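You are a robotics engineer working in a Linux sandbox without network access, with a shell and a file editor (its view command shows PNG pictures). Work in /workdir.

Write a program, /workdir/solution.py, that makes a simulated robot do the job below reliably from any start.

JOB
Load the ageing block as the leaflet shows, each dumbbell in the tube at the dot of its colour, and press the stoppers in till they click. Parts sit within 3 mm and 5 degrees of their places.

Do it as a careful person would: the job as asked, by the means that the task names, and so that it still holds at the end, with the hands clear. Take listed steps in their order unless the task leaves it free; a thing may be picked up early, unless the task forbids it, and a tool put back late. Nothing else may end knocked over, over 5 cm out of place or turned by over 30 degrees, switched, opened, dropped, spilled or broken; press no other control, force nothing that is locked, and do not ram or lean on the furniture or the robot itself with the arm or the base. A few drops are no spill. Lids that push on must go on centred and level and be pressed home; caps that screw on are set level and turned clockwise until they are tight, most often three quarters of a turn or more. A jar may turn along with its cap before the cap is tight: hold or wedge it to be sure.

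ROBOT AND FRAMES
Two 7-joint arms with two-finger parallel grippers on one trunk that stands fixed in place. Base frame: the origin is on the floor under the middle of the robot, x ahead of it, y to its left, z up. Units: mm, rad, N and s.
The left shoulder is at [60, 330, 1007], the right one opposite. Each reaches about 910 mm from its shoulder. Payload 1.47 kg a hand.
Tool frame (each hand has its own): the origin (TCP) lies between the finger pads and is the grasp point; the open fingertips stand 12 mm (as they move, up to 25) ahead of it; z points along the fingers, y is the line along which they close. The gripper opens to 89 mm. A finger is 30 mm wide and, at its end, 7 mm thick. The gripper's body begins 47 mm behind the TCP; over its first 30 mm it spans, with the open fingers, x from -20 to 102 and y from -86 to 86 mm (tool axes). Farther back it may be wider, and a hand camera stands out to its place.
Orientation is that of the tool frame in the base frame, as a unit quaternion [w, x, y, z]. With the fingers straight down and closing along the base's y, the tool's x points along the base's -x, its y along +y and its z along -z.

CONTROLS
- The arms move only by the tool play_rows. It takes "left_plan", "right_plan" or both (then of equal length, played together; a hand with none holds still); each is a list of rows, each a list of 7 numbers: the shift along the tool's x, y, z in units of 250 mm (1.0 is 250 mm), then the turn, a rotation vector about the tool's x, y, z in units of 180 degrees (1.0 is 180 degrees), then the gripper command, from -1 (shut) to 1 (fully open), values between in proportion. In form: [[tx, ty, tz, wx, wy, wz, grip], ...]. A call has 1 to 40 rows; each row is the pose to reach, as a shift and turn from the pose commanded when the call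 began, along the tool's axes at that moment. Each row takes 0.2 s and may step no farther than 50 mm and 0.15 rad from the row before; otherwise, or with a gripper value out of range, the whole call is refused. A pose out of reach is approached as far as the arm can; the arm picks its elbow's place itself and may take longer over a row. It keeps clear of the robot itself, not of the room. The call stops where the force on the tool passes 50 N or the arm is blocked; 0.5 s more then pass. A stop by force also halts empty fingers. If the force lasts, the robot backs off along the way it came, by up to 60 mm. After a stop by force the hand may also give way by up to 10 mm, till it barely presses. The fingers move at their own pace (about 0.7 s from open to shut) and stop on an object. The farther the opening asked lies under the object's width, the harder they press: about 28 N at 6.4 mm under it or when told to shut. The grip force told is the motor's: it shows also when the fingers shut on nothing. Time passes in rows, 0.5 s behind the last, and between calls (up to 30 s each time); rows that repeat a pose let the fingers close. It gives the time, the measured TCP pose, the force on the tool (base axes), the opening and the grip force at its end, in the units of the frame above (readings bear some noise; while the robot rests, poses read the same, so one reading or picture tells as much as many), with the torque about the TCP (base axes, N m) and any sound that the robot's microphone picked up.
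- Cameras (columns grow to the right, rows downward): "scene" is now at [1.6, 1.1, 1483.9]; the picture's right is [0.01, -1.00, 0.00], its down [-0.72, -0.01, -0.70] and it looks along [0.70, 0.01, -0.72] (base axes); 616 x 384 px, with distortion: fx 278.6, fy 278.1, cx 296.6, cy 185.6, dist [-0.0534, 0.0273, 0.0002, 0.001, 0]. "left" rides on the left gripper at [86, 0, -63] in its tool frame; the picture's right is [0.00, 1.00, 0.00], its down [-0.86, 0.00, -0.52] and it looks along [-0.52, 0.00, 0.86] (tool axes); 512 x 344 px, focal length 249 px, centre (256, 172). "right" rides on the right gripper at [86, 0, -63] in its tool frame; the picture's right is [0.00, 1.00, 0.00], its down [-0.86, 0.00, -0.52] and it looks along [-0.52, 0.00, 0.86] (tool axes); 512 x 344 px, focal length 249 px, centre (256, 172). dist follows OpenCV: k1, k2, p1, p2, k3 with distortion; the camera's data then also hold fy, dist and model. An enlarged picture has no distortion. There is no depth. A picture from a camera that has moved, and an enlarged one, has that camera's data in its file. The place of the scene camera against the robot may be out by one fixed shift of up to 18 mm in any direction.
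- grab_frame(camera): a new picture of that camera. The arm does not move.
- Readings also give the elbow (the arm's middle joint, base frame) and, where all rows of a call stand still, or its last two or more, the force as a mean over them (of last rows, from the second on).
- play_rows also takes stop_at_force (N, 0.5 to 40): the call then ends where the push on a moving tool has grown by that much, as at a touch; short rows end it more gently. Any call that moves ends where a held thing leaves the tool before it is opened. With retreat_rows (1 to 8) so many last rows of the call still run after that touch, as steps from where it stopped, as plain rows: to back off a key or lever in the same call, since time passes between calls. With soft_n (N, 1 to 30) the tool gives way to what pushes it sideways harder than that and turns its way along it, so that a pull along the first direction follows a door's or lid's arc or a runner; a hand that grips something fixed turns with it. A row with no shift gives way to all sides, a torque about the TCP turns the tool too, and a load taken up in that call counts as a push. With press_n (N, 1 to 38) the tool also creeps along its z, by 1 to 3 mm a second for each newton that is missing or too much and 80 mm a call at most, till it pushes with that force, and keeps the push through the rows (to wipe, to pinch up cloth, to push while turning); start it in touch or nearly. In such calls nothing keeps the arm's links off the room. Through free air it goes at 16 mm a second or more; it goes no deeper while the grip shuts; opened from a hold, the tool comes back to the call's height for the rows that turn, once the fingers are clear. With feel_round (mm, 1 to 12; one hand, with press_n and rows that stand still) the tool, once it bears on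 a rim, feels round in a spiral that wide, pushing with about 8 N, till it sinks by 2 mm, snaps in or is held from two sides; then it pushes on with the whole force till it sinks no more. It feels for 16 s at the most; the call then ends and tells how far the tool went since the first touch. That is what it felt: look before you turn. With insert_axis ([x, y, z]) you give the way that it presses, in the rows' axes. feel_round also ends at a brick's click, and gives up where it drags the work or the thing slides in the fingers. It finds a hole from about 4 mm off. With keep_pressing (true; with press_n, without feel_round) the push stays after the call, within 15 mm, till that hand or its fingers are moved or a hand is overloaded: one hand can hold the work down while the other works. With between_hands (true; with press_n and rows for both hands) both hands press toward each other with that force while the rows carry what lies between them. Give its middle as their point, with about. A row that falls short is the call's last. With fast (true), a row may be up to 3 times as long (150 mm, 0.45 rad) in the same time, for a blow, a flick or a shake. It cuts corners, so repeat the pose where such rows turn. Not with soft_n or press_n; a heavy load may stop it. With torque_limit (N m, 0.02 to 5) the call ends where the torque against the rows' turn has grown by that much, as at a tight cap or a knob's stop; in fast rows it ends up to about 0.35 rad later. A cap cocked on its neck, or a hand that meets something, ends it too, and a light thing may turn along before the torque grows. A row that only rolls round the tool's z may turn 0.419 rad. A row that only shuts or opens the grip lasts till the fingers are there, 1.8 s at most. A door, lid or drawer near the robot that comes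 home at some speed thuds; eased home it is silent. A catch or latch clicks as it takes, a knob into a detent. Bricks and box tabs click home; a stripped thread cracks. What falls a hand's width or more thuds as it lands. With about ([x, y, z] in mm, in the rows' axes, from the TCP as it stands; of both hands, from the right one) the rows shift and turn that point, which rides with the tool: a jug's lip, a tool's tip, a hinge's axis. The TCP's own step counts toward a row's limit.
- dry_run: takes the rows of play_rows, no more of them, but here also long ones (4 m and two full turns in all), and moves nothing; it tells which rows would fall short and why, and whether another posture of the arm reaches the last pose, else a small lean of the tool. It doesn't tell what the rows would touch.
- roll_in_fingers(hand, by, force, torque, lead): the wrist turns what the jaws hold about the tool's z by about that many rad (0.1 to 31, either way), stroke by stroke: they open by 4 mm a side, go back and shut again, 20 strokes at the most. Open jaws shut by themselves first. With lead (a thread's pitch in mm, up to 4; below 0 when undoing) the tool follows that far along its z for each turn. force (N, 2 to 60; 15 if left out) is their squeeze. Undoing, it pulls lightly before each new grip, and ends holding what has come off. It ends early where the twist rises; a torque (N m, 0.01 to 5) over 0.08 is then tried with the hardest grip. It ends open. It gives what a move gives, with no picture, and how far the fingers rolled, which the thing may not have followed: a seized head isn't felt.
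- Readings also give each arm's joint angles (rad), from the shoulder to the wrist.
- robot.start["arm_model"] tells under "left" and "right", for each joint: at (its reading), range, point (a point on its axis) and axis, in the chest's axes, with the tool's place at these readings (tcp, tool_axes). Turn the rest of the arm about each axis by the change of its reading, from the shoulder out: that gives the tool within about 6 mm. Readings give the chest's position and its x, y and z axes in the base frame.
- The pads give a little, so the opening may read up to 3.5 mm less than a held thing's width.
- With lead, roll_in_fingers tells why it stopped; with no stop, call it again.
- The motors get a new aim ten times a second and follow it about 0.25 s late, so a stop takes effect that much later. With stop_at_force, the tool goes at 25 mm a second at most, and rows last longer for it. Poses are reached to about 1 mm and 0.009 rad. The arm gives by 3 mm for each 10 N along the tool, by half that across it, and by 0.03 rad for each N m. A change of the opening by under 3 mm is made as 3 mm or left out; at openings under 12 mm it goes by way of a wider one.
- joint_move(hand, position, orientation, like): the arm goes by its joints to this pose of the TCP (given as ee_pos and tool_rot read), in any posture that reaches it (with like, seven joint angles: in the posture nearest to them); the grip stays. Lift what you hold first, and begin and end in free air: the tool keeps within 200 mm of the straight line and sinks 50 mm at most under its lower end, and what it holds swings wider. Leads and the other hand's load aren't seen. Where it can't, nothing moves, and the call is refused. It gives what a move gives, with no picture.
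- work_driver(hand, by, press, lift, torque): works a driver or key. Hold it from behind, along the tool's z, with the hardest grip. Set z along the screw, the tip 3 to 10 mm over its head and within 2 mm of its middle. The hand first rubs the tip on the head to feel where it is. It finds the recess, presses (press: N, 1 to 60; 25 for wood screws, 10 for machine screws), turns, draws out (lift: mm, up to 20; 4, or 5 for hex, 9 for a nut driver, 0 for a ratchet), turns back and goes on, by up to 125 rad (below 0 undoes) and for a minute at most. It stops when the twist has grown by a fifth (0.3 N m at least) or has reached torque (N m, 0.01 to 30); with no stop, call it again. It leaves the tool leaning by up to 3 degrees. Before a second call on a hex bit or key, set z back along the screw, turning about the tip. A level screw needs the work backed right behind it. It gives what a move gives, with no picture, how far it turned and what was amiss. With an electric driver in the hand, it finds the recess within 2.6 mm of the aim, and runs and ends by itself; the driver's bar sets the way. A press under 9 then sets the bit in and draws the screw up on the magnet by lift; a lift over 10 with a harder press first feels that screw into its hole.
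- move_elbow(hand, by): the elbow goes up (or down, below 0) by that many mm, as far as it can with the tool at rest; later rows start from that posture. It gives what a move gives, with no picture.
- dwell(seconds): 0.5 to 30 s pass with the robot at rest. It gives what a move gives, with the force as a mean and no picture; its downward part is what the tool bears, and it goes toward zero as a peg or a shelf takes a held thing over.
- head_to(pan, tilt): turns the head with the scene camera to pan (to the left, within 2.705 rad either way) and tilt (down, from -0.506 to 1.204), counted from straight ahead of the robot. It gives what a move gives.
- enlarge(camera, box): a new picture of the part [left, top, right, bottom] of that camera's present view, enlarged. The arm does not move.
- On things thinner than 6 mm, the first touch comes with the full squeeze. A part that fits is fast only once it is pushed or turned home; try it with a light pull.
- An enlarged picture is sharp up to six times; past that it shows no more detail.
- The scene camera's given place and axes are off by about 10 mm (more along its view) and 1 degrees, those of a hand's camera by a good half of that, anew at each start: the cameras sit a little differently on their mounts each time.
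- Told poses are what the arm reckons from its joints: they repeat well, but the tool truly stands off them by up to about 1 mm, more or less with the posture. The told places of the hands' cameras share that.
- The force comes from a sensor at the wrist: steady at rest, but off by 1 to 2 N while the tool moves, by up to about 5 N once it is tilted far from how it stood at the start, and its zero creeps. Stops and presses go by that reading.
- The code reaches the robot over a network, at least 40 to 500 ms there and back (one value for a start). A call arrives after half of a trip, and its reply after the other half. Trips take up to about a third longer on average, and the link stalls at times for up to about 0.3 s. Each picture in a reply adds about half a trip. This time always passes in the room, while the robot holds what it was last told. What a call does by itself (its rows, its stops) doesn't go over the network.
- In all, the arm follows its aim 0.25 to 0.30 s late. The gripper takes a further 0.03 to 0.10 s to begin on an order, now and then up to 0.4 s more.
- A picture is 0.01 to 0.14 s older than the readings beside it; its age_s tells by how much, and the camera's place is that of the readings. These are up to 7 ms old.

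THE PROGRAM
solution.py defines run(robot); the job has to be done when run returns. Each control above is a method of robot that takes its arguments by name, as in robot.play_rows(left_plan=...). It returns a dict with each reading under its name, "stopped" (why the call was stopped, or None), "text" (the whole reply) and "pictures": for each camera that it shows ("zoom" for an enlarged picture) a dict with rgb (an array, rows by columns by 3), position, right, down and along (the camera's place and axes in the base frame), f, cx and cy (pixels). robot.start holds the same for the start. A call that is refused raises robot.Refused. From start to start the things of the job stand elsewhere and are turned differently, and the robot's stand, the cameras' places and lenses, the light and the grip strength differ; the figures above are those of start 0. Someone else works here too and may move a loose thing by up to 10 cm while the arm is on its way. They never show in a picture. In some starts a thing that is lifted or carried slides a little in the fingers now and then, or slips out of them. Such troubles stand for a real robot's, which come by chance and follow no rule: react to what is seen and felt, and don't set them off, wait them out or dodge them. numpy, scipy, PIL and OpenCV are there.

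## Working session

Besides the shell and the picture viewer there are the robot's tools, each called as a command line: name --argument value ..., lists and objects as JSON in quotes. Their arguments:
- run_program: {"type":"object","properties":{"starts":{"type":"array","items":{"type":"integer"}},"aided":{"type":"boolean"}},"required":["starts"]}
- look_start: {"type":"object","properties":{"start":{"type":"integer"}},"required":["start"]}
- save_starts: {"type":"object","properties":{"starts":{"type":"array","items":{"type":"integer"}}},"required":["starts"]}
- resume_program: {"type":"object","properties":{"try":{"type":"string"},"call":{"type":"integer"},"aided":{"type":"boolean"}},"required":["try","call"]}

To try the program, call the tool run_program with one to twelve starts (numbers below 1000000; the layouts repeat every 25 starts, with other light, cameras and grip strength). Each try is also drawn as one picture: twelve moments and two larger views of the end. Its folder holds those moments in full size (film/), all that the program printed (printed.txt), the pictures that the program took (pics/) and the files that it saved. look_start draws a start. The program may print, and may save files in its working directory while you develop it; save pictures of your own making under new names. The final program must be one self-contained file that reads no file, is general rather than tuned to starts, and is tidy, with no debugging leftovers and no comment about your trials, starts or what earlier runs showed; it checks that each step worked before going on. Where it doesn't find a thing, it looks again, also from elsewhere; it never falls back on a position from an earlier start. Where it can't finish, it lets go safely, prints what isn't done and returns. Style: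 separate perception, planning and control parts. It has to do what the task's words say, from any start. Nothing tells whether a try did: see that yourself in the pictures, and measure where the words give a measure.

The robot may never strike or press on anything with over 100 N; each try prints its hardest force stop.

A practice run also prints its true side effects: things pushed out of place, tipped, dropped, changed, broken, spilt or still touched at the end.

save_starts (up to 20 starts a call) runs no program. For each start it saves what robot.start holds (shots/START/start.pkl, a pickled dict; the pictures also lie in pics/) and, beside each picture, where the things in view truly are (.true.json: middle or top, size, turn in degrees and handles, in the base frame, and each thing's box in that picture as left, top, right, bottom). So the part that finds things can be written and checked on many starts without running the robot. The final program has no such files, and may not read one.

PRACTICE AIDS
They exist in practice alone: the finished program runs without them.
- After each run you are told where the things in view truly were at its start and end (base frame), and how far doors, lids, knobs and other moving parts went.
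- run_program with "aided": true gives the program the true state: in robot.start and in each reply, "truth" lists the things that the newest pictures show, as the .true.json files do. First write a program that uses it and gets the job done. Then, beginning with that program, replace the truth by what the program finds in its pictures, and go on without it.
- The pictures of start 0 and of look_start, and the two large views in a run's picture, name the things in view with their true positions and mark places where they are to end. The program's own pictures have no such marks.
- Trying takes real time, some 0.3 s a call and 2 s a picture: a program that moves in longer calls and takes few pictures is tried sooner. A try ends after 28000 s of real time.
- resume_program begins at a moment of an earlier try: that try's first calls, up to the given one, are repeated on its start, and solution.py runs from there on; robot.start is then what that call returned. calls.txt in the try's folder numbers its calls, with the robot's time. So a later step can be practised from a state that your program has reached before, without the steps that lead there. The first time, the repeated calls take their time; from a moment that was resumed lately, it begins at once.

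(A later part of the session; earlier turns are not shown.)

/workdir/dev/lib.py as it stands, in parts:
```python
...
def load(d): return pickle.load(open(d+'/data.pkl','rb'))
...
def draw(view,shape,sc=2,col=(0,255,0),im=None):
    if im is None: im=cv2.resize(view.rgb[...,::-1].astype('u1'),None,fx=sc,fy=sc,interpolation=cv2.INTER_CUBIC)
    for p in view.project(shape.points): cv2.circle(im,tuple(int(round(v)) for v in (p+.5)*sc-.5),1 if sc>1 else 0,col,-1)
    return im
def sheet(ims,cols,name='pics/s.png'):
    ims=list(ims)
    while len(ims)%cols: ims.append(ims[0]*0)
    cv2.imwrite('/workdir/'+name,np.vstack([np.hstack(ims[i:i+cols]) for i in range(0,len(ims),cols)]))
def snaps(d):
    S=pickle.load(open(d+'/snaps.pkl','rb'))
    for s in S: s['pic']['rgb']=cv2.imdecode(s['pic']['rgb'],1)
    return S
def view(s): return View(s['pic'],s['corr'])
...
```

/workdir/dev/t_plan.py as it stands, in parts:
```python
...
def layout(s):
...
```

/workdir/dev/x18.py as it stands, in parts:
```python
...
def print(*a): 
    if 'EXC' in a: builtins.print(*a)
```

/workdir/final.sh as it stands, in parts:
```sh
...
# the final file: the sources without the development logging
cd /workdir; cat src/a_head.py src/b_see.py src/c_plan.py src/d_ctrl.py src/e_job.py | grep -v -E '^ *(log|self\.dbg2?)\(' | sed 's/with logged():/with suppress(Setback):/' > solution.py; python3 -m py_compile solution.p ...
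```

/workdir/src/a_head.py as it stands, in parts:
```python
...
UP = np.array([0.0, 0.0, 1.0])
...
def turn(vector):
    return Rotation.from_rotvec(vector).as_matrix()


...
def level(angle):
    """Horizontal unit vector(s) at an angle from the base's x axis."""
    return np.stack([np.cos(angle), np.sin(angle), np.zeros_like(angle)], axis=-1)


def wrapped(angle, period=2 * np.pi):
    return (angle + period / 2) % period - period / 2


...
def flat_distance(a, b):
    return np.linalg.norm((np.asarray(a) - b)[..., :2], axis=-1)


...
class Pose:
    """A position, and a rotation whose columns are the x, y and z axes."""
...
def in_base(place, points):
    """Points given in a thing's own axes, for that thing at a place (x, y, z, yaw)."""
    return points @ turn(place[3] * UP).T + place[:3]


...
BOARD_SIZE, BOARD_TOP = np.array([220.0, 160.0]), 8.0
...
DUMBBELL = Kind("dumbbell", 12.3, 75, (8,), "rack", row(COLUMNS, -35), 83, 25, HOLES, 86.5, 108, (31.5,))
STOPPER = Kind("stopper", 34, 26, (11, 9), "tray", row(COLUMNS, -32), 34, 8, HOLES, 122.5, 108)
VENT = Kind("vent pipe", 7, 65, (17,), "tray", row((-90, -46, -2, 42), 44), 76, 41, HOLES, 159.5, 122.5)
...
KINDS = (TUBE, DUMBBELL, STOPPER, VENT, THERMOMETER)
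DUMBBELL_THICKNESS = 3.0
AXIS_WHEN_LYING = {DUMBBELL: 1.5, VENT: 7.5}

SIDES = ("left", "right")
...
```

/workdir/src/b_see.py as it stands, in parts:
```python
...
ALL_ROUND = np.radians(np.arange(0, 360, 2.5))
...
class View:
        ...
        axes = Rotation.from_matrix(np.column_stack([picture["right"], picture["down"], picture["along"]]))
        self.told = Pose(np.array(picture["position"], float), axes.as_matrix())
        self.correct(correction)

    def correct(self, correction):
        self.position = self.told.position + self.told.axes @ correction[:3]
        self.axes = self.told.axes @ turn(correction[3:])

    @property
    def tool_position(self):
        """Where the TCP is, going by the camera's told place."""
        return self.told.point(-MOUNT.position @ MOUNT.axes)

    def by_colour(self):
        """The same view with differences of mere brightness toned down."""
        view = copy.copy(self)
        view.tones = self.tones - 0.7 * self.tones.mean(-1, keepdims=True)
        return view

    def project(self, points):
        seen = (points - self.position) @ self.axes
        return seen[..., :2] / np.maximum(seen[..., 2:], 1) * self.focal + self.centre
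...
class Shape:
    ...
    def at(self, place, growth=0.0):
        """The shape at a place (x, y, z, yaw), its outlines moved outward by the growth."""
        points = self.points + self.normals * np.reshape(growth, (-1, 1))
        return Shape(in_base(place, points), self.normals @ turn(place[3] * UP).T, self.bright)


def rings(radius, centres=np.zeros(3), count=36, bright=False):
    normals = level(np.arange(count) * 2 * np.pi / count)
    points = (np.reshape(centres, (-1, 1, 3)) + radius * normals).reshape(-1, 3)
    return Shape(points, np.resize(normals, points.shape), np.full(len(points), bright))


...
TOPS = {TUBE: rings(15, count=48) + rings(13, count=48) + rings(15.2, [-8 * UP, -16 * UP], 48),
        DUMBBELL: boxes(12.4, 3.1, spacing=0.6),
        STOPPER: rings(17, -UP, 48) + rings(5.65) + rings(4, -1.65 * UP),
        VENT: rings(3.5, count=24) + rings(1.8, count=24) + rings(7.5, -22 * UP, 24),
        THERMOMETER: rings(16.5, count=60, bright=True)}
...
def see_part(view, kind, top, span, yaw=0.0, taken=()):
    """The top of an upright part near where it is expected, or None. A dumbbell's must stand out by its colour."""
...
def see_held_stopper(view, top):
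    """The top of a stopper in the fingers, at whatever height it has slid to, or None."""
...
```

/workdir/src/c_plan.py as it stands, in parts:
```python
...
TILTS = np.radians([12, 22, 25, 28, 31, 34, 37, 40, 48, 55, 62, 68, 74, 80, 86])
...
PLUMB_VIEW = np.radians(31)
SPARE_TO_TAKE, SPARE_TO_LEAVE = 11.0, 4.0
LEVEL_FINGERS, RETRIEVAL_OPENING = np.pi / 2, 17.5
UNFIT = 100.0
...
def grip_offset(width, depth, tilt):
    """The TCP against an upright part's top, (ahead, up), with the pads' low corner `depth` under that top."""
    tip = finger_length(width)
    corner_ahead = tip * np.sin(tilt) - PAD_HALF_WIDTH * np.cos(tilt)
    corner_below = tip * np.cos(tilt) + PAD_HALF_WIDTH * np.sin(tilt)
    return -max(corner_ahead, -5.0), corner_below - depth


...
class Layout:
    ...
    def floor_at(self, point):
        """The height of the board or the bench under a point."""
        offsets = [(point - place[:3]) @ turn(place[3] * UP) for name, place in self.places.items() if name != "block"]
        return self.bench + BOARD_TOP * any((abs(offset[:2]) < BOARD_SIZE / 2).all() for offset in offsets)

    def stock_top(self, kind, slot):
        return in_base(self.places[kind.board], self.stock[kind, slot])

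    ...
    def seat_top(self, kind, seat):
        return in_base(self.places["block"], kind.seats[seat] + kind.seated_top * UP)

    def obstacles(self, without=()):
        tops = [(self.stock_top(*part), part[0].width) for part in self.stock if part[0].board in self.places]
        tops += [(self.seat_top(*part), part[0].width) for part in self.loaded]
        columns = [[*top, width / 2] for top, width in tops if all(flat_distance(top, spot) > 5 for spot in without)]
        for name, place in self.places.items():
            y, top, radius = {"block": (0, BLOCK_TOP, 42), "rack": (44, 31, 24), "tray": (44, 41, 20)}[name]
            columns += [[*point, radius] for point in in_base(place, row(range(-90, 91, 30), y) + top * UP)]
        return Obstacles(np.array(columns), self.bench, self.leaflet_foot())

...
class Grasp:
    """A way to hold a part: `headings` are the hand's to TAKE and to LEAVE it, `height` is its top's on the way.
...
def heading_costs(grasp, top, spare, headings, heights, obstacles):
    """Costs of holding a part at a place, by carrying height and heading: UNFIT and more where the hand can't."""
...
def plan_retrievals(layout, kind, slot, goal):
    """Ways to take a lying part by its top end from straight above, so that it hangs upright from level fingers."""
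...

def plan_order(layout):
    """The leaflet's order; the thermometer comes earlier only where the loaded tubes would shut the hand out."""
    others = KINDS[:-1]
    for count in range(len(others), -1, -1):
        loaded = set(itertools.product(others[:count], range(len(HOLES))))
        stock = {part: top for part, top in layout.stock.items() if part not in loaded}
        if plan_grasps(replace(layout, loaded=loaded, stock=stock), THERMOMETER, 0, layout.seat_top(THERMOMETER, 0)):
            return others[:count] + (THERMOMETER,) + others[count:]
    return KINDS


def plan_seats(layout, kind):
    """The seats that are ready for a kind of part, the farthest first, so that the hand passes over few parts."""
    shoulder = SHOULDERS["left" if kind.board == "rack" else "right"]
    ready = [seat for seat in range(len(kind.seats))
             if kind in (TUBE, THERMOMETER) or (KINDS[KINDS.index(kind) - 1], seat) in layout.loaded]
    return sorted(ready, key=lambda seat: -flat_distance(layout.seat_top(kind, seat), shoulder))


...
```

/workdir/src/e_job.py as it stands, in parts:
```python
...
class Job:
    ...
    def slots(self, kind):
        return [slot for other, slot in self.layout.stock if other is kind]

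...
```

run_program --starts '[21,128,107,22]' --aided true

```text
start 21: the program ran to its end; ended at 1891 s after 1119 calls; force stops 0; side effects: none; picture: runs/093_start21/film.png
truly, at the start (base frame, mm): ageing block middle [695.0, -60.0, 855.0], turned -109.0 degrees; ageing tube middle [740.0, 324.0, 888.0], turned -109.0 degrees; small dumbbell middle [631.0, 248.0, 875.0], turned -109.0 degrees; vent pipe middle [686.0, -262.0, 873.0], turned -103.0 degrees; ageing tube middle [723.0, 273.0, 888.0], turned -109.0 degrees; small dumbbell middle [666.0, 350.0, 875.0], turned -109.0 degrees; vent pipe middle [676.0, -305.0, 873.0], turned -103.0 degrees; ageing tube middle [705.0, 222.0, 888.0], turned -109.0 degrees; small dumbbell middle [613.0, 197.0, 875.0], turned -109.0 degrees; vent pipe middle [666.0, -348.0, 873.0], turned -103.0 degrees; ageing tube middle [688.0, 171.0, 888.0], turned -109.0 degrees; small dumbbell middle [648.0, 299.0, 875.0], turned -109.0 degrees; vent pipe middle [656.0, -390.0, 873.0], turned -103.0 degrees; dial thermometer middle [646.0, -434.0, 875.0], turned -103.0 degrees; stopper middle [610.0, -254.0, 851.0], turned -103.0 degrees; stopper middle [598.0, -306.0, 851.0], turned -103.0 degrees
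truly, at the end (base frame, mm): ageing block middle [695.0, -60.0, 855.0], turned -109.0 degrees; ageing tube middle [734.0, 30.0, 888.0], turned -124.0 degrees; small dumbbell middle [735.0, 30.0, 879.0], turned -109.0 degrees; vent pipe middle [734.0, 31.0, 956.0], turned -81.0 degrees; ageing tube middle [718.0, -17.0, 888.0], turned -109.0 degrees; small dumbbell middle [720.0, -18.0, 879.0], turned -109.0 degrees; vent pipe middle [719.0, -18.0, 956.0], turned -87.0 degrees; ageing tube middle [702.0, -65.0, 888.0], turned -109.0 degrees; small dumbbell middle [701.0, -64.0, 879.0], turned -108.0 degrees; vent pipe middle [702.0, -65.0, 956.0], turned -87.0 degrees; ageing tube middle [686.0, -113.0, 888.0], turned -124.0 degrees; small dumbbell middle [687.0, -113.0, 879.0], turned -109.0 degrees; vent pipe middle [686.0, -112.0, 956.0], turned -114.0 degrees; dial thermometer middle [670.0, -161.0, 874.0], turned -63.0 degrees; stopper middle [734.0, 30.0, 939.0], turned -98.0 degrees; stopper middle [718.0, -17.0, 939.0], turned -88.0 degrees
The block is loaded.
L6 U0 L7 U0 U0 L6 U0 U0 back m1 U0 back m1 U0 m51 U0 m100 back END[(0, 0), (0, 1), (0, 2), (0, 1)] t=1890

start 128: the program ran to its end; ended at 1853 s after 1099 calls; force stops 0; side effects: none; picture: runs/093_start128/film.png
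truly, at the start (base frame, mm): ageing block middle [661.0, 46.0, 855.0], turned 158.0 degrees; ageing tube middle [697.0, 413.0, 888.0], turned -95.0 degrees; small dumbbell middle [608.0, 312.0, 875.0], turned -95.0 degrees; vent pipe middle [736.0, -94.0, 873.0], turned -87.0 degrees; ageing tube middle [692.0, 359.0, 888.0], turned -95.0 degrees; vent pipe middle [738.0, -138.0, 873.0], turned -87.0 degrees; ageing tube middle [687.0, 305.0, 888.0], turned -95.0 degrees; small dumbbell middle [603.0, 259.0, 875.0], turned -95.0 degrees; vent pipe middle [740.0, -182.0, 873.0], turned -87.0 degrees; ageing tube middle [682.0, 251.0, 888.0], turned -95.0 degrees; small dumbbell middle [613.0, 366.0, 875.0], turned -95.0 degrees; vent pipe middle [743.0, -226.0, 873.0], turned -87.0 degrees; dial thermometer middle [745.0, -271.0, 875.0], turned -87.0 degrees; stopper middle [660.0, -107.0, 851.0], turned -87.0 degrees; stopper middle [663.0, -161.0, 851.0], turned -87.0 degrees; stopper middle [666.0, -215.0, 851.0], turned -87.0 degrees
truly, at the end (base frame, mm): ageing block middle [661.0, 46.0, 855.0], turned 158.0 degrees; ageing tube middle [610.0, 58.0, 888.0], turned -116.0 degrees; small dumbbell middle [749.0, 1.0, 879.0], turned -23.0 degrees; vent pipe middle [749.0, 1.0, 956.0], turned -80.0 degrees; ageing tube middle [656.0, 38.0, 888.0], turned -111.0 degrees; small dumbbell middle [703.0, 21.0, 879.0], turned 158.0 degrees; vent pipe middle [703.0, 22.0, 956.0], turned -81.0 degrees; ageing tube middle [703.0, 21.0, 888.0], turned -110.0 degrees; small dumbbell middle [656.0, 39.0, 879.0], turned -22.0 degrees; vent pipe middle [656.0, 38.0, 956.0], turned -74.0 degrees; ageing tube middle [749.0, 1.0, 888.0], turned -110.0 degrees; small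 dumbbell middle [609.0, 59.0, 879.0], turned 158.0 degrees; vent pipe middle [610.0, 58.0, 956.0], turned -104.0 degrees; dial thermometer middle [563.0, 78.0, 875.0], turned -87.0 degrees; stopper middle [703.0, 21.0, 939.0], turned -82.0 degrees; stopper middle [749.0, 1.0, 939.0], turned -68.0 degrees
The block is loaded.
back L7 U0 L7 U0 L6 U0 U0 U0 back m0 U0 m0 U0 m50 U0 m0 END[(0, 0), (0, 1), (0, 0), (0, 2)] t=1852

start 107: the program ran to its end; ended at 1637 s after 989 calls; force stops 0; side effects: none; picture: runs/093_start107/film.png
truly, at the start (base frame, mm): ageing block middle [627.0, 96.0, 855.0], turned -105.0 degrees; ageing tube middle [721.0, 502.0, 888.0], turned -78.0 degrees; small dumbbell middle [665.0, 380.0, 875.0], turned -78.0 degrees; vent pipe middle [667.0, -123.0, 873.0], turned -97.0 degrees; ageing tube middle [732.0, 449.0, 888.0], turned -78.0 degrees; small dumbbell middle [643.0, 486.0, 875.0], turned -78.0 degrees; vent pipe middle [662.0, -166.0, 873.0], turned -97.0 degrees; ageing tube middle [742.0, 396.0, 888.0], turned -78.0 degrees; small dumbbell middle [676.0, 327.0, 875.0], turned -78.0 degrees; vent pipe middle [657.0, -210.0, 873.0], turned -97.0 degrees; ageing tube middle [753.0, 343.0, 888.0], turned -78.0 degrees; small dumbbell middle [654.0, 433.0, 875.0], turned -78.0 degrees; vent pipe middle [652.0, -254.0, 873.0], turned -97.0 degrees; dial thermometer middle [647.0, -298.0, 875.0], turned -97.0 degrees; stopper middle [590.0, -123.0, 851.0], turned -97.0 degrees; stopper middle [584.0, -176.0, 851.0], turned -97.0 degrees
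truly, at the end (base frame, mm): ageing block middle [627.0, 96.0, 855.0], turned -105.0 degrees; ageing tube middle [635.0, 92.0, 888.0], turned -68.0 degrees; small dumbbell middle [659.0, 190.0, 879.0], turned -106.0 degrees; vent pipe middle [661.0, 189.0, 956.0], turned -86.0 degrees; ageing tube middle [621.0, 43.0, 888.0], turned -105.0 degrees; small dumbbell middle [648.0, 140.0, 879.0], turned -105.0 degrees; vent pipe middle [647.0, 140.0, 956.0], turned -80.0 degrees; ageing tube middle [647.0, 140.0, 888.0], turned -134.0 degrees; small dumbbell middle [635.0, 91.0, 879.0], turned -105.0 degrees; vent pipe middle [634.0, 92.0, 956.0], turned -79.0 degrees; ageing tube middle [661.0, 189.0, 888.0], turned -114.0 degrees; small dumbbell middle [622.0, 44.0, 879.0], turned -105.0 degrees; vent pipe middle [621.0, 43.0, 956.0], turned -108.0 degrees; dial thermometer middle [608.0, -6.0, 875.0], turned -60.0 degrees; stopper middle [661.0, 189.0, 939.0], turned -86.0 degrees; stopper middle [647.0, 140.0, 939.0], turned -79.0 degrees
The block is loaded.
slid(tube-15/1) U0 U0 U0 L8 U0 U0 back m0 U0 back m1 U0 m49 U0 m99 END[(0, 3), (0, 1), (0, 1), (0, 2)] t=1637

start 22: the program ran to its end; ended at 1616 s after 996 calls; force stops 0; side effects: none; picture: runs/093_start22/film.png
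truly, at the start (base frame, mm): ageing block middle [599.0, 129.0, 855.0], turned 15.0 degrees; ageing tube middle [653.0, 411.0, 888.0], turned -93.0 degrees; small dumbbell middle [569.0, 308.0, 875.0], turned -93.0 degrees; vent pipe middle [662.0, -131.0, 873.0], turned -107.0 degrees; ageing tube middle [650.0, 357.0, 888.0], turned -93.0 degrees; small dumbbell middle [575.0, 416.0, 875.0], turned -93.0 degrees; vent pipe middle [649.0, -173.0, 873.0], turned -107.0 degrees; ageing tube middle [648.0, 304.0, 888.0], turned -93.0 degrees; small dumbbell middle [566.0, 254.0, 875.0], turned -93.0 degrees; vent pipe middle [637.0, -215.0, 873.0], turned -107.0 degrees; ageing tube middle [645.0, 250.0, 888.0], turned -93.0 degrees; small dumbbell middle [572.0, 362.0, 875.0], turned -93.0 degrees; vent pipe middle [624.0, -258.0, 873.0], turned -107.0 degrees; dial thermometer middle [611.0, -301.0, 875.0], turned -107.0 degrees; stopper middle [587.0, -118.0, 851.0], turned -107.0 degrees; stopper middle [571.0, -169.0, 851.0], turned -107.0 degrees
truly, at the end (base frame, mm): ageing block middle [599.0, 129.0, 855.0], turned 15.0 degrees; ageing tube middle [502.0, 110.0, 888.0], turned -110.0 degrees; small dumbbell middle [502.0, 111.0, 879.0], turned -165.0 degrees; vent pipe middle [646.0, 150.0, 956.0], turned -97.0 degrees; ageing tube middle [550.0, 124.0, 888.0], turned -98.0 degrees; small dumbbell middle [551.0, 122.0, 879.0], turned -165.0 degrees; vent pipe middle [599.0, 138.0, 956.0], turned -98.0 degrees; ageing tube middle [599.0, 137.0, 888.0], turned -93.0 degrees; small dumbbell middle [598.0, 138.0, 879.0], turned -164.0 degrees; vent pipe middle [550.0, 124.0, 956.0], turned -89.0 degrees; ageing tube middle [646.0, 151.0, 888.0],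 turned -103.0 degrees; small dumbbell middle [647.0, 150.0, 879.0], turned -165.0 degrees; vent pipe middle [502.0, 111.0, 956.0], turned -99.0 degrees; dial thermometer middle [695.0, 164.0, 875.0], turned -137.0 degrees; stopper middle [646.0, 151.0, 939.0], turned -97.0 degrees; stopper middle [599.0, 137.0, 939.0], turned -97.0 degrees
The block is loaded.
U0 U0 L8 U0 U0 U0 back m1 U0 m1 U0 m51 U0 m101 back back END[(0, 0), (0, 2), (0, 1), (0, 0)] t=1615
```

```bash
cd /workdir; grep -h -E "SEEN|held stopper|stand off|MISS|^.{7}cal " runs/093_*/log.txt | cut -c1-170; grep -h -E "looked|levered|placed dumbbell" runs/093_start107/log.txt | sed 's/array//g' | cut -c1-170
```

```text
  54.2 cal left 9 [-4.69 -1.71  8.24] [-1.05  6.54  2.91] [626.67  96.56 829.84   4.44] 0.07
  54.2 stand off [-0.27  0.48 -0.4 ] [0.14 0.13 0.18]
  98.0 cal right 9 [1.74 2.64 0.71] [ 3.59  3.9  -5.29] [625.59  96.53 830.64   4.45] 0.07
  98.0 stand off [-1.08  0.89  0.92] [0.18 0.11 0.11]
 881.8   held stopper [-0.19 -0.45 -1.27] 0.99 0.89
 881.8    SEEN right 37 [-0.43 -0.22 -1.27] true [ 0.93 -0.24  0.83] 0
 886.1    MISS [0. 0.]
 998.6   held stopper [-1.01 -1.1  -1.58] 0.94 0.85
 998.6    SEEN right 34 [-1.49  0.07 -1.58] true [-0.79  0.04  0.43] 1
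1002.9    MISS [-1.  0.]
1106.1   held stopper [ 0.1   0.   -2.18] 0.98 0.92
1106.1    SEEN right 34 [ 0.07 -0.08 -2.18] true [ 44.51  21.19 -23.77] 0
1111.0    MISS [12. 48.]
1215.5   held stopper [ 0.1   0.13 -0.9 ] 1.03 0.92
1215.5    SEEN right 37 [ 0.16  0.02 -0.9 ] true [ 86.94  49.9  -23.07] 0
1220.3    MISS [25. 96.]
  53.6 cal left 9 [-4.46 -2.29 -2.22] [-2.6   1.29 -3.75] [660.74  46.51 829.21   2.76] 0.11
  53.6 stand off [-0.16 -1.   -0.39] [0.16 0.24 0.17]
  95.3 cal right 9 [-0.47  2.23  8.61] [ 1.22 -2.83 -1.56] [660.78  44.15 831.38   2.75] 0.08
  95.3 stand off [-0.06 -1.37  0.9 ] [0.17 0.12 0.15]
1136.9   held stopper [-0.88  0.41 -0.91] 0.97 0.90
1136.9    SEEN left 34 [-0.97 -0.08 -0.91] true [ 1.07 -1.27  0.93] 0
1141.1    MISS [0. 0.]
1238.2   held stopper [-0.48  0.14 -0.22] 1.07 0.90
1238.2    SEEN left 31 [-0.49 -0.12 -0.22] true [ 0.89 -1.54  0.85] 0
1238.2    MISS [0. 0.]
1333.3   held stopper [-0.54  0.57 -1.98] 1.03 0.84
1333.3    SEEN left 40 [-0.75  0.22 -1.98] true [ 50.13   5.52 -23.25] 0
1337.9    MISS [ 47. -17.]
1430.1   held stopper [-0.92 -0.22 -0.54] 0.87 0.87
1430.1    SEEN right 37 [-0.94 -0.06 -0.54] true [-0.67  0.77 -0.47] 0
1434.8    MISS [0. 0.]
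  60.9 cal left 9 [ 2.67  2.94 -6.48] [-1.94 -0.97  5.84] [695.45 -60.74 829.61   4.39] 0.07
  60.9 stand off [ 0.23 -1.04 -0.57] [0.08 0.18 0.17]
 104.6 cal right 9 [ 1.55 -0.67 11.51] [-7.23 13.09 -6.34] [696.58 -61.05 831.08   4.39] 0.07
 104.6 stand off [ 0.77 -1.15  1.04] [0.14 0.19 0.2 ]
1158.3   held stopper [-0.02 -0.71 -1.24] 1.06 0.88
1158.3    SEEN right 31 [-0.32 -0.64 -1.24] true [ 0.06 -0.86 -0.55] 0
1163.0    MISS [1. 1.]
1268.7   held stopper [-0.09 -0.62 -1.65] 0.99 0.89
1268.7    SEEN right 37 [-0.47 -0.42 -1.65] true [-0.71 -0.97 -0.77] 1
1274.7    MISS [0. 1.]
1369.3   held stopper [-0.22 -0.6  -0.57] 0.98 0.86
1369.3    SEEN right 37 [-0.56 -0.32 -0.57] true [ 42.47  26.2  -22.87] 0
1375.2    MISS [16. 48.]
1468.6   held stopper [-0.78 -0.88 -1.29] 0.96 0.82
1468.6    SEEN right 37 [-1.16 -0.17 -1.29] true [ 85.77  52.31 -21.97] 0
1473.6    MISS [32. 95.]
  51.4 cal left 9 [-0.19 -0.92 -4.26] [-0.12 -1.5  -4.32] [598.27 129.01 829.24   0.27] 0.09
  51.4 stand off [-0.34  0.54 -0.37] [0.18 0.15 0.14]
  92.5 cal right 9 [-2.46  0.07 -1.06] [8.45 0.99 9.36] [597.23 129.3  830.79   0.27] 0.09
  92.5 stand off [-1.03  0.78  0.82] [0.14 0.22 0.15]
 855.9   held stopper [-0.39 -0.12 -0.9 ] 0.99 0.86
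 855.9    SEEN right 31 [-0.39  0.12 -0.9 ] true [ 0.53 -0.61 -0.05] 0
 860.1    MISS [1. 0.]
 963.2   held stopper [-0.38  0.02  0.46] 0.93 0.91
 963.2    SEEN right 31 [-0.31  0.21  0.46] true [ 1.19 -0.14  0.85] 1
 968.6    MISS [1. 0.]
1072.4   held stopper [-0.49  0.23 -0.52] 0.97 0.89
1072.4    SEEN right 31 [-0.31  0.44 -0.52] true [ 50.68 -12.87 -23.05] 0
1077.3    MISS [49. 13.]
1175.6   held stopper [-0.12  0.06 -1.08] 0.97 0.88
1175.6    SEEN right 34 [-0.05  0.13 -1.08] true [ 92.12 -42.34 -23.07] 0
1180.3    MISS [97. 27.]
 480.8   looked 3 (([0.99, 0.38, 0.  ]), ([0.99, 0.38, 0.  ])) TRUE (([1.27, 0.23, 0.02]), 0, 0)
 480.8   placed dumbbell 3 (([1.27, 0.23, 0.02]), 0, 0)
 486.9   looked 3 (([0.93, 0.34, 0.  ]), ([0.93, 0.34, 0.  ])) TRUE (([1.06, 0.21, 0.02]), 0, 0)
 559.0   looked 2 (([ 0.89, -0.84,  0.  ]), ([ 0.89, -0.84,  0.  ])) TRUE (([ 0.87, -1.04,  0.02]), 0, 0)
 559.0   placed dumbbell 2 (([ 0.87, -1.04,  0.02]), 0, 0)
 565.1   looked 2 (([ 0.85, -0.84,  0.  ]), ([ 0.85, -0.84,  0.  ])) TRUE (([ 1.07, -1.02,  0.02]), 0, 0)
 639.0   looked 1 (([0.54, 0.27, 0.  ]), ([0.54, 0.27, 0.  ])) TRUE (([ 0.71, -0.29,  0.02]), 0, 0)
 639.0   placed dumbbell 1 (([ 0.71, -0.29,  0.02]), 0, 0)
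 645.0   looked 1 (([0.45, 0.25, 0.  ]), ([0.45, 0.25, 0.  ])) TRUE (([ 0.74, -0.22,  0.02]), 0, 0)
 714.6   looked 0 (([ 9.75, -1.53,  0.  ]), ([-0.39,  1.67,  0.  ])) TRUE (([ 4.66, -0.56,  0.02]), 8, 0)
 714.6   placed dumbbell 0 (([ 4.66, -0.56,  0.02]), 8, 0)
 720.8   looked 0 (([ 9.46, -1.45,  0.  ]), ([-0.65,  0.79,  0.  ])) TRUE (([ 4.6 , -0.49,  0.02]), 8, 0)
 825.1   looked 0 (([-1.03,  1.25,  0.  ]), ([-1.03,  1.25,  0.  ])) TRUE (([-1.31,  0.79,  0.02]), 0, 0)
 831.1   looked 0 (([-0.97,  1.23,  0.  ]), ([-0.97,  1.23,  0.  ])) TRUE (([-1.35,  0.44,  0.02]), 0, 0)
 947.5   looked 1 (([0.53, 0.3 , 0.  ]), ([0.53, 0.3 , 0.  ])) TRUE (([ 0.72, -0.09,  0.02]), 0, 0)
1063.4   looked 2 (([ 0.81, -0.8 ,  0.  ]), ([ 0.81, -0.8 ,  0.  ])) TRUE (([ 0.66, -0.9 ,  0.02]), 0, 0)
1172.8   looked 3 (([0.97, 0.31, 0.  ]), ([0.97, 0.31, 0.  ])) TRUE (([1.12, 0.26, 0.02]), 0, 0)
```

```bash
cd /workdir && grep -l "before its turn" runs/*/printed.txt; cat > /tmp/a.py <<'EOF'
exec(open('/workdir/dev/lib.py').read())
V=[]
for d in glob.glob('runs/093*'):
    for s in pickle.load(open(d+'/snaps.pkl','rb')):
        if 'load:stop' in s['tag'] and s['tag'].endswith('foot_offset'):
            s['pic']['rgb']=cv2.imdecode(s['pic']['rgb'],1);P=Pose(*s['pose']);h=P.heading
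            a,u=grip_offset(34,11,np.arccos(-P.axes[2,2]));V.append((view(s),P.position-a*level(h)-u*UP,turn(h*UP)))
for r,z in ((17,-1),(16.8,-1),(16.7,-1),(17,-2)):
    TOPS[STOPPER]=rings(r, z*UP, 48) + rings(5.65) + rings(4, -1.65 * UP)
    A=np.array([(see_held_stopper(v,t)-t)@R for v,t,R in V]);print(r,z,A.mean(0),A.std(0))
    A=np.array([(see_part(v,STOPPER,t,6)-t)@R for v,t,R in V]);print('   fixed',A.mean(0),A.std(0))
sheet([draw(v,TOPS[STOPPER].at(np.r_[see_held_stopper(v,t),0]),1) for v,t,R in V[:3]],3)
EOF
python3 /tmp/a.py; cat dev/t_ret.py; cat dev/x18.py; cat dev/x16.py
```

```text
17 -1 [-0.52 -0.06 -1.02] [0.43 0.26 0.65]
   fixed [-0.24 -0.06  0.  ] [0.43 0.27 0.  ]
16.8 -1 [ 0.02 -0.05  0.83] [0.46 0.28 0.68]
   fixed [-0.28 -0.06  0.  ] [0.44 0.27 0.  ]
16.7 -1 [ 0.28 -0.04  1.75] [0.5  0.29 0.71]
   fixed [-0.31 -0.05  0.  ] [0.44 0.27 0.  ]
17 -2 [-0.43 -0.05 -0.16] [0.42 0.26 0.84]
   fixed [-0.36 -0.05  0.  ] [0.44 0.27 0.  ]
exec(open('dev/t_plan.py').read().split('for s in eval')[0])
import collections
REC=[]
def log(*a): REC.append(a)
r=np.random.default_rng(0)
for kind in (DUMBBELL,VENT):
    C=collections.Counter();rooms=[]
    for s in range(12):
        l=layout(s)
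        for k in KINDS[:KINDS.index(kind)]:
            for i in range(4): l.loaded.add((k,i));del l.stock[k,i]
        for seat in plan_seats(l,kind):
            slot=[2,0,3,1][seat] if kind is DUMBBELL else min([i for k,i in l.stock if k is VENT])
            for _ in range(8):
                while 1:
                    p=l.stock_top(kind,slot)+r.uniform(0,1)*(l.seat_top(kind,seat)-l.stock_top(kind,slot))+r.normal(0,35,3);yaw=r.uniform(-3.14,3.14)
                    pts=p+np.outer([-37,0,37],level(yaw));o=l.obstacles(without=(l.stock_top(kind,slot),))
                    if min((flat_distance(pts,c[:3])-c[3]).min() for c in o.columns)>3: break
                p[2]=l.floor_at(p)+AXIS_WHEN_LYING[kind];l.lying[kind,slot]=np.r_[p,yaw];REC.clear()
                g=plan_retrievals(l,kind,slot,l.seat_top(kind,seat))
                V=[list(map(float,a[2].split()[2::2])) for a in REC]
                C['n']+=1;C['ok']+=bool(g);C['reach']+=any(v[0]>0 for v in V);C['leave']+=any(v[0]>0 and v[2]<100 for v in V);C['room']+=any(v[0]>0 and v[1]>-2 for v in V)
                C['room-8']+=any(v[0]>0 and v[1]>-8 for v in V);C['room-14']+=any(v[0]>0 and v[1]>-14 for v in V)
            l.loaded.add((kind,seat));del l.stock[kind,slot]
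    print(kind.name,{k:round(v/C['n'],2) for k,v in C.items()})
# dev: let each part of a kind go somewhere on its way, once, and see the recovery
STAGE=os.environ.get('STAGE') or open('/workdir/dev/stage.txt').read().split()[0]
SEED=int(open('/workdir/dev/stage.txt').read().split()[1])
_bring=Handling.bring;DROPPED=set()
def bring(h,top,stage,mouth):
    key=(h.kind,G.get('seat'))
    if h.kind is G['kind'] and key not in DROPPED and stage==LEAVE:
        DROPPED.add(key);share=G['rng'].uniform(.1,.8);goal=h.grasp.raised(top,stage);p=h.arm.pose
        n=int(max(np.linalg.norm(goal.position-p.position)/30,np.linalg.norm(turn_vector(p.axes.T@goal.axes))/.13))+1
        h.arm.go(p.towards(goal,max(share-1/n,0)),step=30);h.arm.grip=h.grasp.width+15
        h.arm.play([p.towards(goal,min(max(share-1/n,0)+(k+1)/n,1)) for k in range(2)]);h.arm.rest_force();h.arm.rest_force()
        log('DROP',h.kind.name,'%.2f'%share,h.arm.pose.position)
        T=h.arm.robot.grab_frame(camera='scene') if 0 else h.arm.robot._r.grab_frame(camera='scene')
        log('TRUE',[(t['centre'],t['tilt'],t['yaw']) for t in T['truth'] if t['name']==NAMES[h.kind] and t['tilt']>8])
        raise Setback('let go')
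    return _bring(h,top,stage,mouth)
Handling.bring=bring
def run(robot):
    try:
        job,n=restore(robot,STAGE);L=job.layout;kind=G['kind']={'tube':DUMBBELL,'dumbbell':STOPPER,'stopper':VENT}[STAGE];G['rng']=random.Random(n+SEED)
        for seat in plan_seats(L,kind):
            G['seat']=seat
            try: job.step(kind,seat);RES.append('OK%s'%(state(kind,seat),))
            except Setback as why: RES.append('GAVEUP');log('GAVEUP',why)
        for a in job.arms.values(): a.park()
    except Exception as e: log(traceback.format_exc());print('EXC',repr(e)[:80])
    pickle.dump(G['snaps'],open('snaps.pkl','wb'));log(*RES)
import builtins
def print(*a): 
    if 'EXC' in a: builtins.print(*a)
# dev: pictures of lying parts
def setup(robot):
    n=int(os.getcwd().split('start')[-1])
    if n==132:
        job=restore_at(robot,'060_start132',635,[(TUBE,i) for i in range(4)]+[(DUMBBELL,3),(DUMBBELL,2)]);return job,DUMBBELL
    job=Job(Spy(robot));f='/workdir/dev/st%d.pkl'%n
    if os.path.exists(f):
        P,C=pickle.load(open(f,'rb'));job.layout.places=P
        for s in SIDES: job.arms[s].correction=C[s]
    else:
        job.surveyor.survey();pickle.dump((job.layout.places,{s:job.arms[s].correction for s in SIDES}),open(f,'wb'))
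    job.dumbbell_slots=[2,0,3,1]
    for k in KINDS[:3]:
        for i in range(4): job.layout.loaded.add((k,i));del job.layout.stock[k,i]
    return job,VENT
def run(robot):
    try:
        job,kind=setup(robot);L=job.layout
        board,block=(L.places[n][:3] for n in (kind.board,'block'))
        for share,x in itertools.product((0.5,0,1),(0,-120)):
            spot=board+share*(block-board)+[x,0,AXIS_WHEN_LYING[kind]]
            arm=job.surveyor.look_down(spot,260);v=arm.look();G['tag']='wide'
            p=see_lying(v,kind,spot,180)
            if p is not None: see_lying(arm.look_closely(p[:3],110),kind,p[:3],10)
        for t in robot.grab_frame(camera='scene')['truth']: log(t)
    except Exception as e: log(traceback.format_exc());print('EXC',repr(e)[:80])
    pickle.dump(G['snaps'],open('snaps.pkl','wb'))
```

View /workdir/pics/s.png

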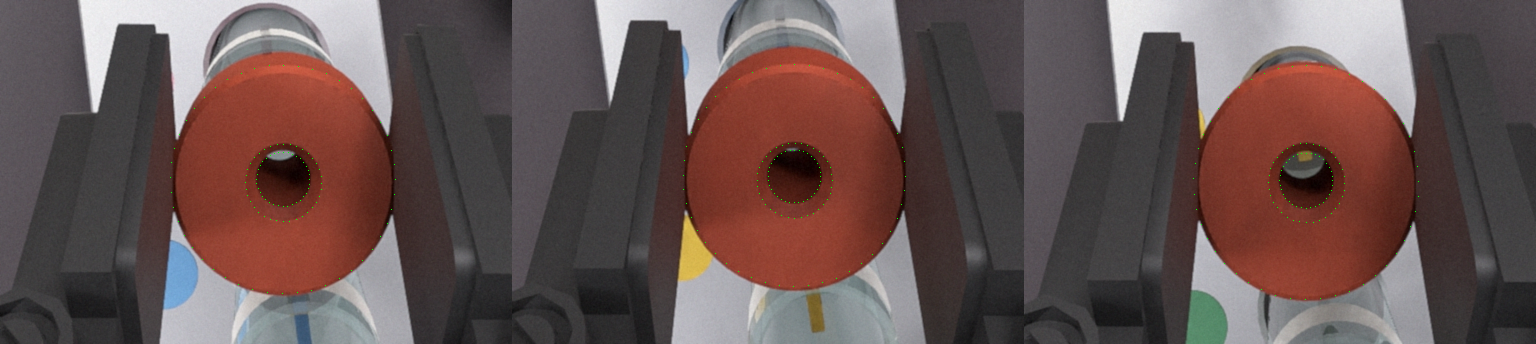

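```bash
cd /workdir && python3 - <<'EOF'
def sub(f,a,b):
    s=open(f).read();assert s.count(a)==1,(f,a,s.count(a));open(f,'w').write(s.replace(a,b))
sub('src/b_see.py','STOPPER: rings(17, -UP, 48)','STOPPER: rings(16.85, -UP, 48)')
sub('src/a_head.py','''AXIS_WHEN_LYING = {DUMBBELL: 1.5, VENT: 7.5}
''','''VENT_COLLAR = 15.0
AXIS_WHEN_LYING = {DUMBBELL: DUMBBELL_THICKNESS / 2, VENT: VENT_COLLAR / 2}
''')
sub('src/c_plan.py','''    def obstacles(self, without=()):''','''    @property
    def laying_spot(self):
        """Where a pipe's middle is when it lies on the tray in place of the stoppers."""
        return in_base(self.places["tray"], STOPPER.slots.mean(0) + (BOARD_TOP + AXIS_WHEN_LYING[VENT]) * UP)

    def obstacles(self, without=()):''')
sub('src/c_plan.py','''def plan_order(layout):''','''def plan_relayings(layout, slot, goal):
    """Ways to take a lying pipe by its collar and lay it on the tray so that it can be retrieved, best first."""
    place, spot, yaws = layout.lying[VENT, slot], layout.laying_spot, ALL_ROUND[::6]
    relaid = (replace(layout, lying={(VENT, slot): np.r_[spot, yaw]}) for yaw in yaws)
    later = [min([grasp.cost - UNFIT for grasp in plan_retrievals(then, VENT, slot, goal)] + [UNFIT]) for then in relaid]
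    obstacles = replace(layout.obstacles(without=(layout.stock_top(VENT, slot),)), bench_room=-9)
    heights, grasps = np.array([obstacles.columns[:, 2].max() + 30]), []
    for side, tilt, flip in itertools.product(SIDES, TILTS[TILTS < np.radians(65)], (0, np.pi)):
        grasp = Grasp(side, VENT_COLLAR, AXIS_WHEN_LYING[VENT] - 0.3, tilt, 0, heights[0])
        first, seconds = wrapped(place[3:] + flip), wrapped(yaws + flip)
        costs = (heading_costs(grasp, place[:3], SPARE_TO_RELAY, first, heights, obstacles)
                 + heading_costs(grasp, spot, SPARE_TO_RELAY, seconds, heights, obstacles))[0] + np.maximum(later, 0)
        if costs.min() < UNFIT:
            grasps.append(replace(grasp, headings=(first[0], seconds[costs.argmin()]), cost=costs.min()))
    return sorted(grasps, key=lambda grasp: grasp.cost)


def plan_order(layout):''')
sub('src/c_plan.py','SPARE_TO_TAKE, SPARE_TO_LEAVE = 11.0, 4.0','SPARE_TO_TAKE, SPARE_TO_LEAVE, SPARE_TO_RELAY = 11.0, 4.0, 6.0')
EOF
cat > dev/t_rel.py <<'EOF'
exec(open('dev/t_plan.py').read().split('for s in eval')[0])
import collections
def log(*a): pass
r=np.random.default_rng(0);kind=VENT
C=collections.Counter();t0=time.time();bad=[]
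for s in range(12):
    l=layout(s)
    for k in KINDS[:KINDS.index(kind)]:
        for i in range(4): l.loaded.add((k,i));del l.stock[k,i]
    seats=plan_seats(l,kind);seat=seats[-1]
    for i in range(3): l.loaded.add((kind,seats[i]));del l.stock[kind,i+1]
    slot=0;goal=l.seat_top(kind,seat)
    ok=[int(np.degrees(wrapped(y))) for y in ALL_ROUND[::6] if plan_retrievals(replace(l,lying={(VENT,slot):np.r_[l.laying_spot,y]}),VENT,slot,goal)]
    c=collections.Counter()
    for _ in range(10):
        while 1:
            p=l.stock_top(kind,r.integers(4)*0)+r.uniform(0,1)*(l.seat_top(kind,r.integers(4))-l.stock_top(kind,slot))+r.normal(0,35,3);yaw=r.uniform(-3.14,3.14)
            pts=p+np.outer([-30,0,30],level(yaw));o=l.obstacles(without=(l.stock_top(kind,slot),))
            if min((flat_distance(pts,c_[:3])-c_[3]).min() for c_ in o.columns)>2: break
        p[2]=l.floor_at(p)+AXIS_WHEN_LYING[kind];l.lying[kind,slot]=np.r_[p,yaw]
        k='direct' if plan_retrievals(l,kind,slot,goal) else 'relay' if plan_relayings(l,slot,goal) else 'no'
        c[k]+=1;C[k]+=1
    print(s,len(ok),dict(c),l.laying_spot.round())
print(C,time.time()-t0)
EOF
cat dev/t_plan.py | head -20; python3 dev/t_rel.py
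```

```text
exec(open('dev/lib.py').read())
L=pickle.load(open('/workdir/dev/layouts.pkl','rb'))
def layout(s):
    if s<12:
        by=L[s];b=by['ageing block'][0];B=np.array([*b['centre'][:2],830.]);yaw=np.radians(b['yaw'])
        T=np.array([t['centre'] for t in by['ageing tube']]).mean(0);ty=np.radians(by['ageing tube'][0]['yaw'])
        V=np.array([t['centre'] for t in by['vent pipe']]).mean(0);vy=np.radians(by['vent pipe'][0]['yaw']);V=V+24*level(vy)
    else:
        r=np.random.default_rng(s);B=np.array([r.uniform(600,690),r.uniform(-70,170),830.]);yaw=r.uniform(-np.pi,np.pi)
        T=np.array([r.uniform(640,745),B[1]+r.uniform(250,325),0]);ty=np.radians(r.uniform(-115,-65))
        V=np.array([r.uniform(650,750),B[1]-r.uniform(250,320),0]);vy=np.radians(r.uniform(-115,-65))
    f=lambda c,a:np.r_[(c-44*level(a+np.pi/2))[:2],830,a]
    return Layout({'block':np.r_[B,yaw],'rack':f(T,ty),'tray':f(V,vy)})
for s in eval(sys.argv[1]):
    l=layout(s);out=[];t0=time.time()
    for k in KINDS:
        sh=SHOULDERS['left' if k.board=='rack' else 'right']
        for j in sorted(range(len(k.seats)),key=lambda j:-flat_distance(l.seat_top(k,j),sh)):
            best=None;goal=l.seat_top(k,j)
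            if k is DUMBBELL: goal[2]=948
0 19 {'direct': 6, 'relay': 3, 'no': 1} [ 602. -145.  846.]
1 19 {'no': 5, 'direct': 2, 'relay': 3} [ 639. -177.  846.]
2 19 {'no': 6, 'relay': 2, 'direct': 2} [ 623. -209.  846.]
3 19 {'no': 6, 'relay': 4} [ 665. -188.  846.]
4 19 {'relay': 4, 'direct': 6} [ 595. -362.  846.]
5 17 {'no': 7, 'direct': 1, 'relay': 2} [ 648. -260.  846.]
6 19 {'no': 8, 'direct': 2} [ 615. -213.  846.]
7 19 {'no': 5, 'direct': 3, 'relay': 2} [ 581. -203.  846.]
8 19 {'no': 4, 'direct': 5, 'relay': 1} [ 623. -120.  846.]
9 19 {'no': 9, 'relay': 1} [ 602. -121.  846.]
10 19 {'no': 8, 'direct': 2} [ 653. -270.  846.]
11 19 {'direct': 5, 'relay': 4, 'no': 1} [ 645. -214.  846.]
Counter({'no': 60, 'direct': 34, 'relay': 26}) 70.64327359199524
```

```bash
cd /workdir && cat > /tmp/b.py <<'EOF'
exec(open('dev/t_plan.py').read().split('for s in eval')[0])
import collections
def log(*a): pass
r=np.random.default_rng(0);kind=VENT
C=collections.Counter();t0=time.time()
def can(l,width,spare,offs,tilts):
    place=l.lying[VENT,0];o=replace(l.obstacles(without=(l.stock_top(VENT,0),)),bench_room=-9);H=np.array([o.columns[:,2].max()+30])
    return any(heading_costs(Grasp(side,width,7.2,t,0),place[:3],spare,wrapped(place[3]+np.array(offs)),H,o).min()<UNFIT for side in SIDES for t in tilts)
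for s in range(12):
    l=layout(s)
    for k in KINDS[:KINDS.index(kind)]:
        for i in range(4): l.loaded.add((k,i));del l.stock[k,i]
    seats=plan_seats(l,kind);seat=seats[-1]
    for i in range(3): l.loaded.add((kind,seats[i]));del l.stock[kind,i+1]
    slot=0;goal=l.seat_top(kind,seat)
    for _ in range(20):
        while 1:
            p=l.stock_top(kind,0)+r.uniform(0,1)*(l.seat_top(kind,r.integers(4))-l.stock_top(kind,slot))+r.normal(0,35,3);yaw=r.uniform(-3.14,3.14)
            pts=p+np.outer([-30,0,30],level(yaw));o=l.obstacles(without=(l.stock_top(kind,slot),))
            if min((flat_distance(pts,c_[:3])-c_[3]).min() for c_ in o.columns)>2: break
        p[2]=l.floor_at(p)+AXIS_WHEN_LYING[kind];l.lying[kind,slot]=np.r_[p,yaw];P=np.pi
        T=TILTS[TILTS<np.radians(65)][[0,1,4,7,8,9,10]]
        a=bool(plan_retrievals(l,kind,slot,goal));C['n']+=1;C['direct']+=a
        a=a or can(l,15,6,[0,P],T);C['collar']+=a
        b=a or can(l,15,6,[0,P],[0.,np.radians(70)]);C['+tilts']+=b
        b=a or can(l,15,11,[.3,-.3,P+.3,P-.3],T);C['collar.3']+=b
        c=a or can(l,65,8,[P/2,-P/2],T);C['ends']+=c
        d=b or c;C['both']+=d
        d=d or can(l,65,8,[P/2+.3,-P/2+.3,P/2-.3,-P/2-.3],T);C['both.3']+=d
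        d=d or can(l,15,25,[.7,-.7,P+.7,P-.7],T);C['collar.7']+=d
print({k:round(v/C['n'],2) for k,v in C.items()},time.time()-t0)
EOF
python3 /tmp/b.py
```

```text
{'n': 1.0, 'direct': 0.3, 'collar': 0.46, '+tilts': 0.48, 'collar.3': 0.51, 'ends': 0.52, 'both': 0.55, 'both.3': 0.58, 'collar.7': 0.62} 17.593868732452393
```

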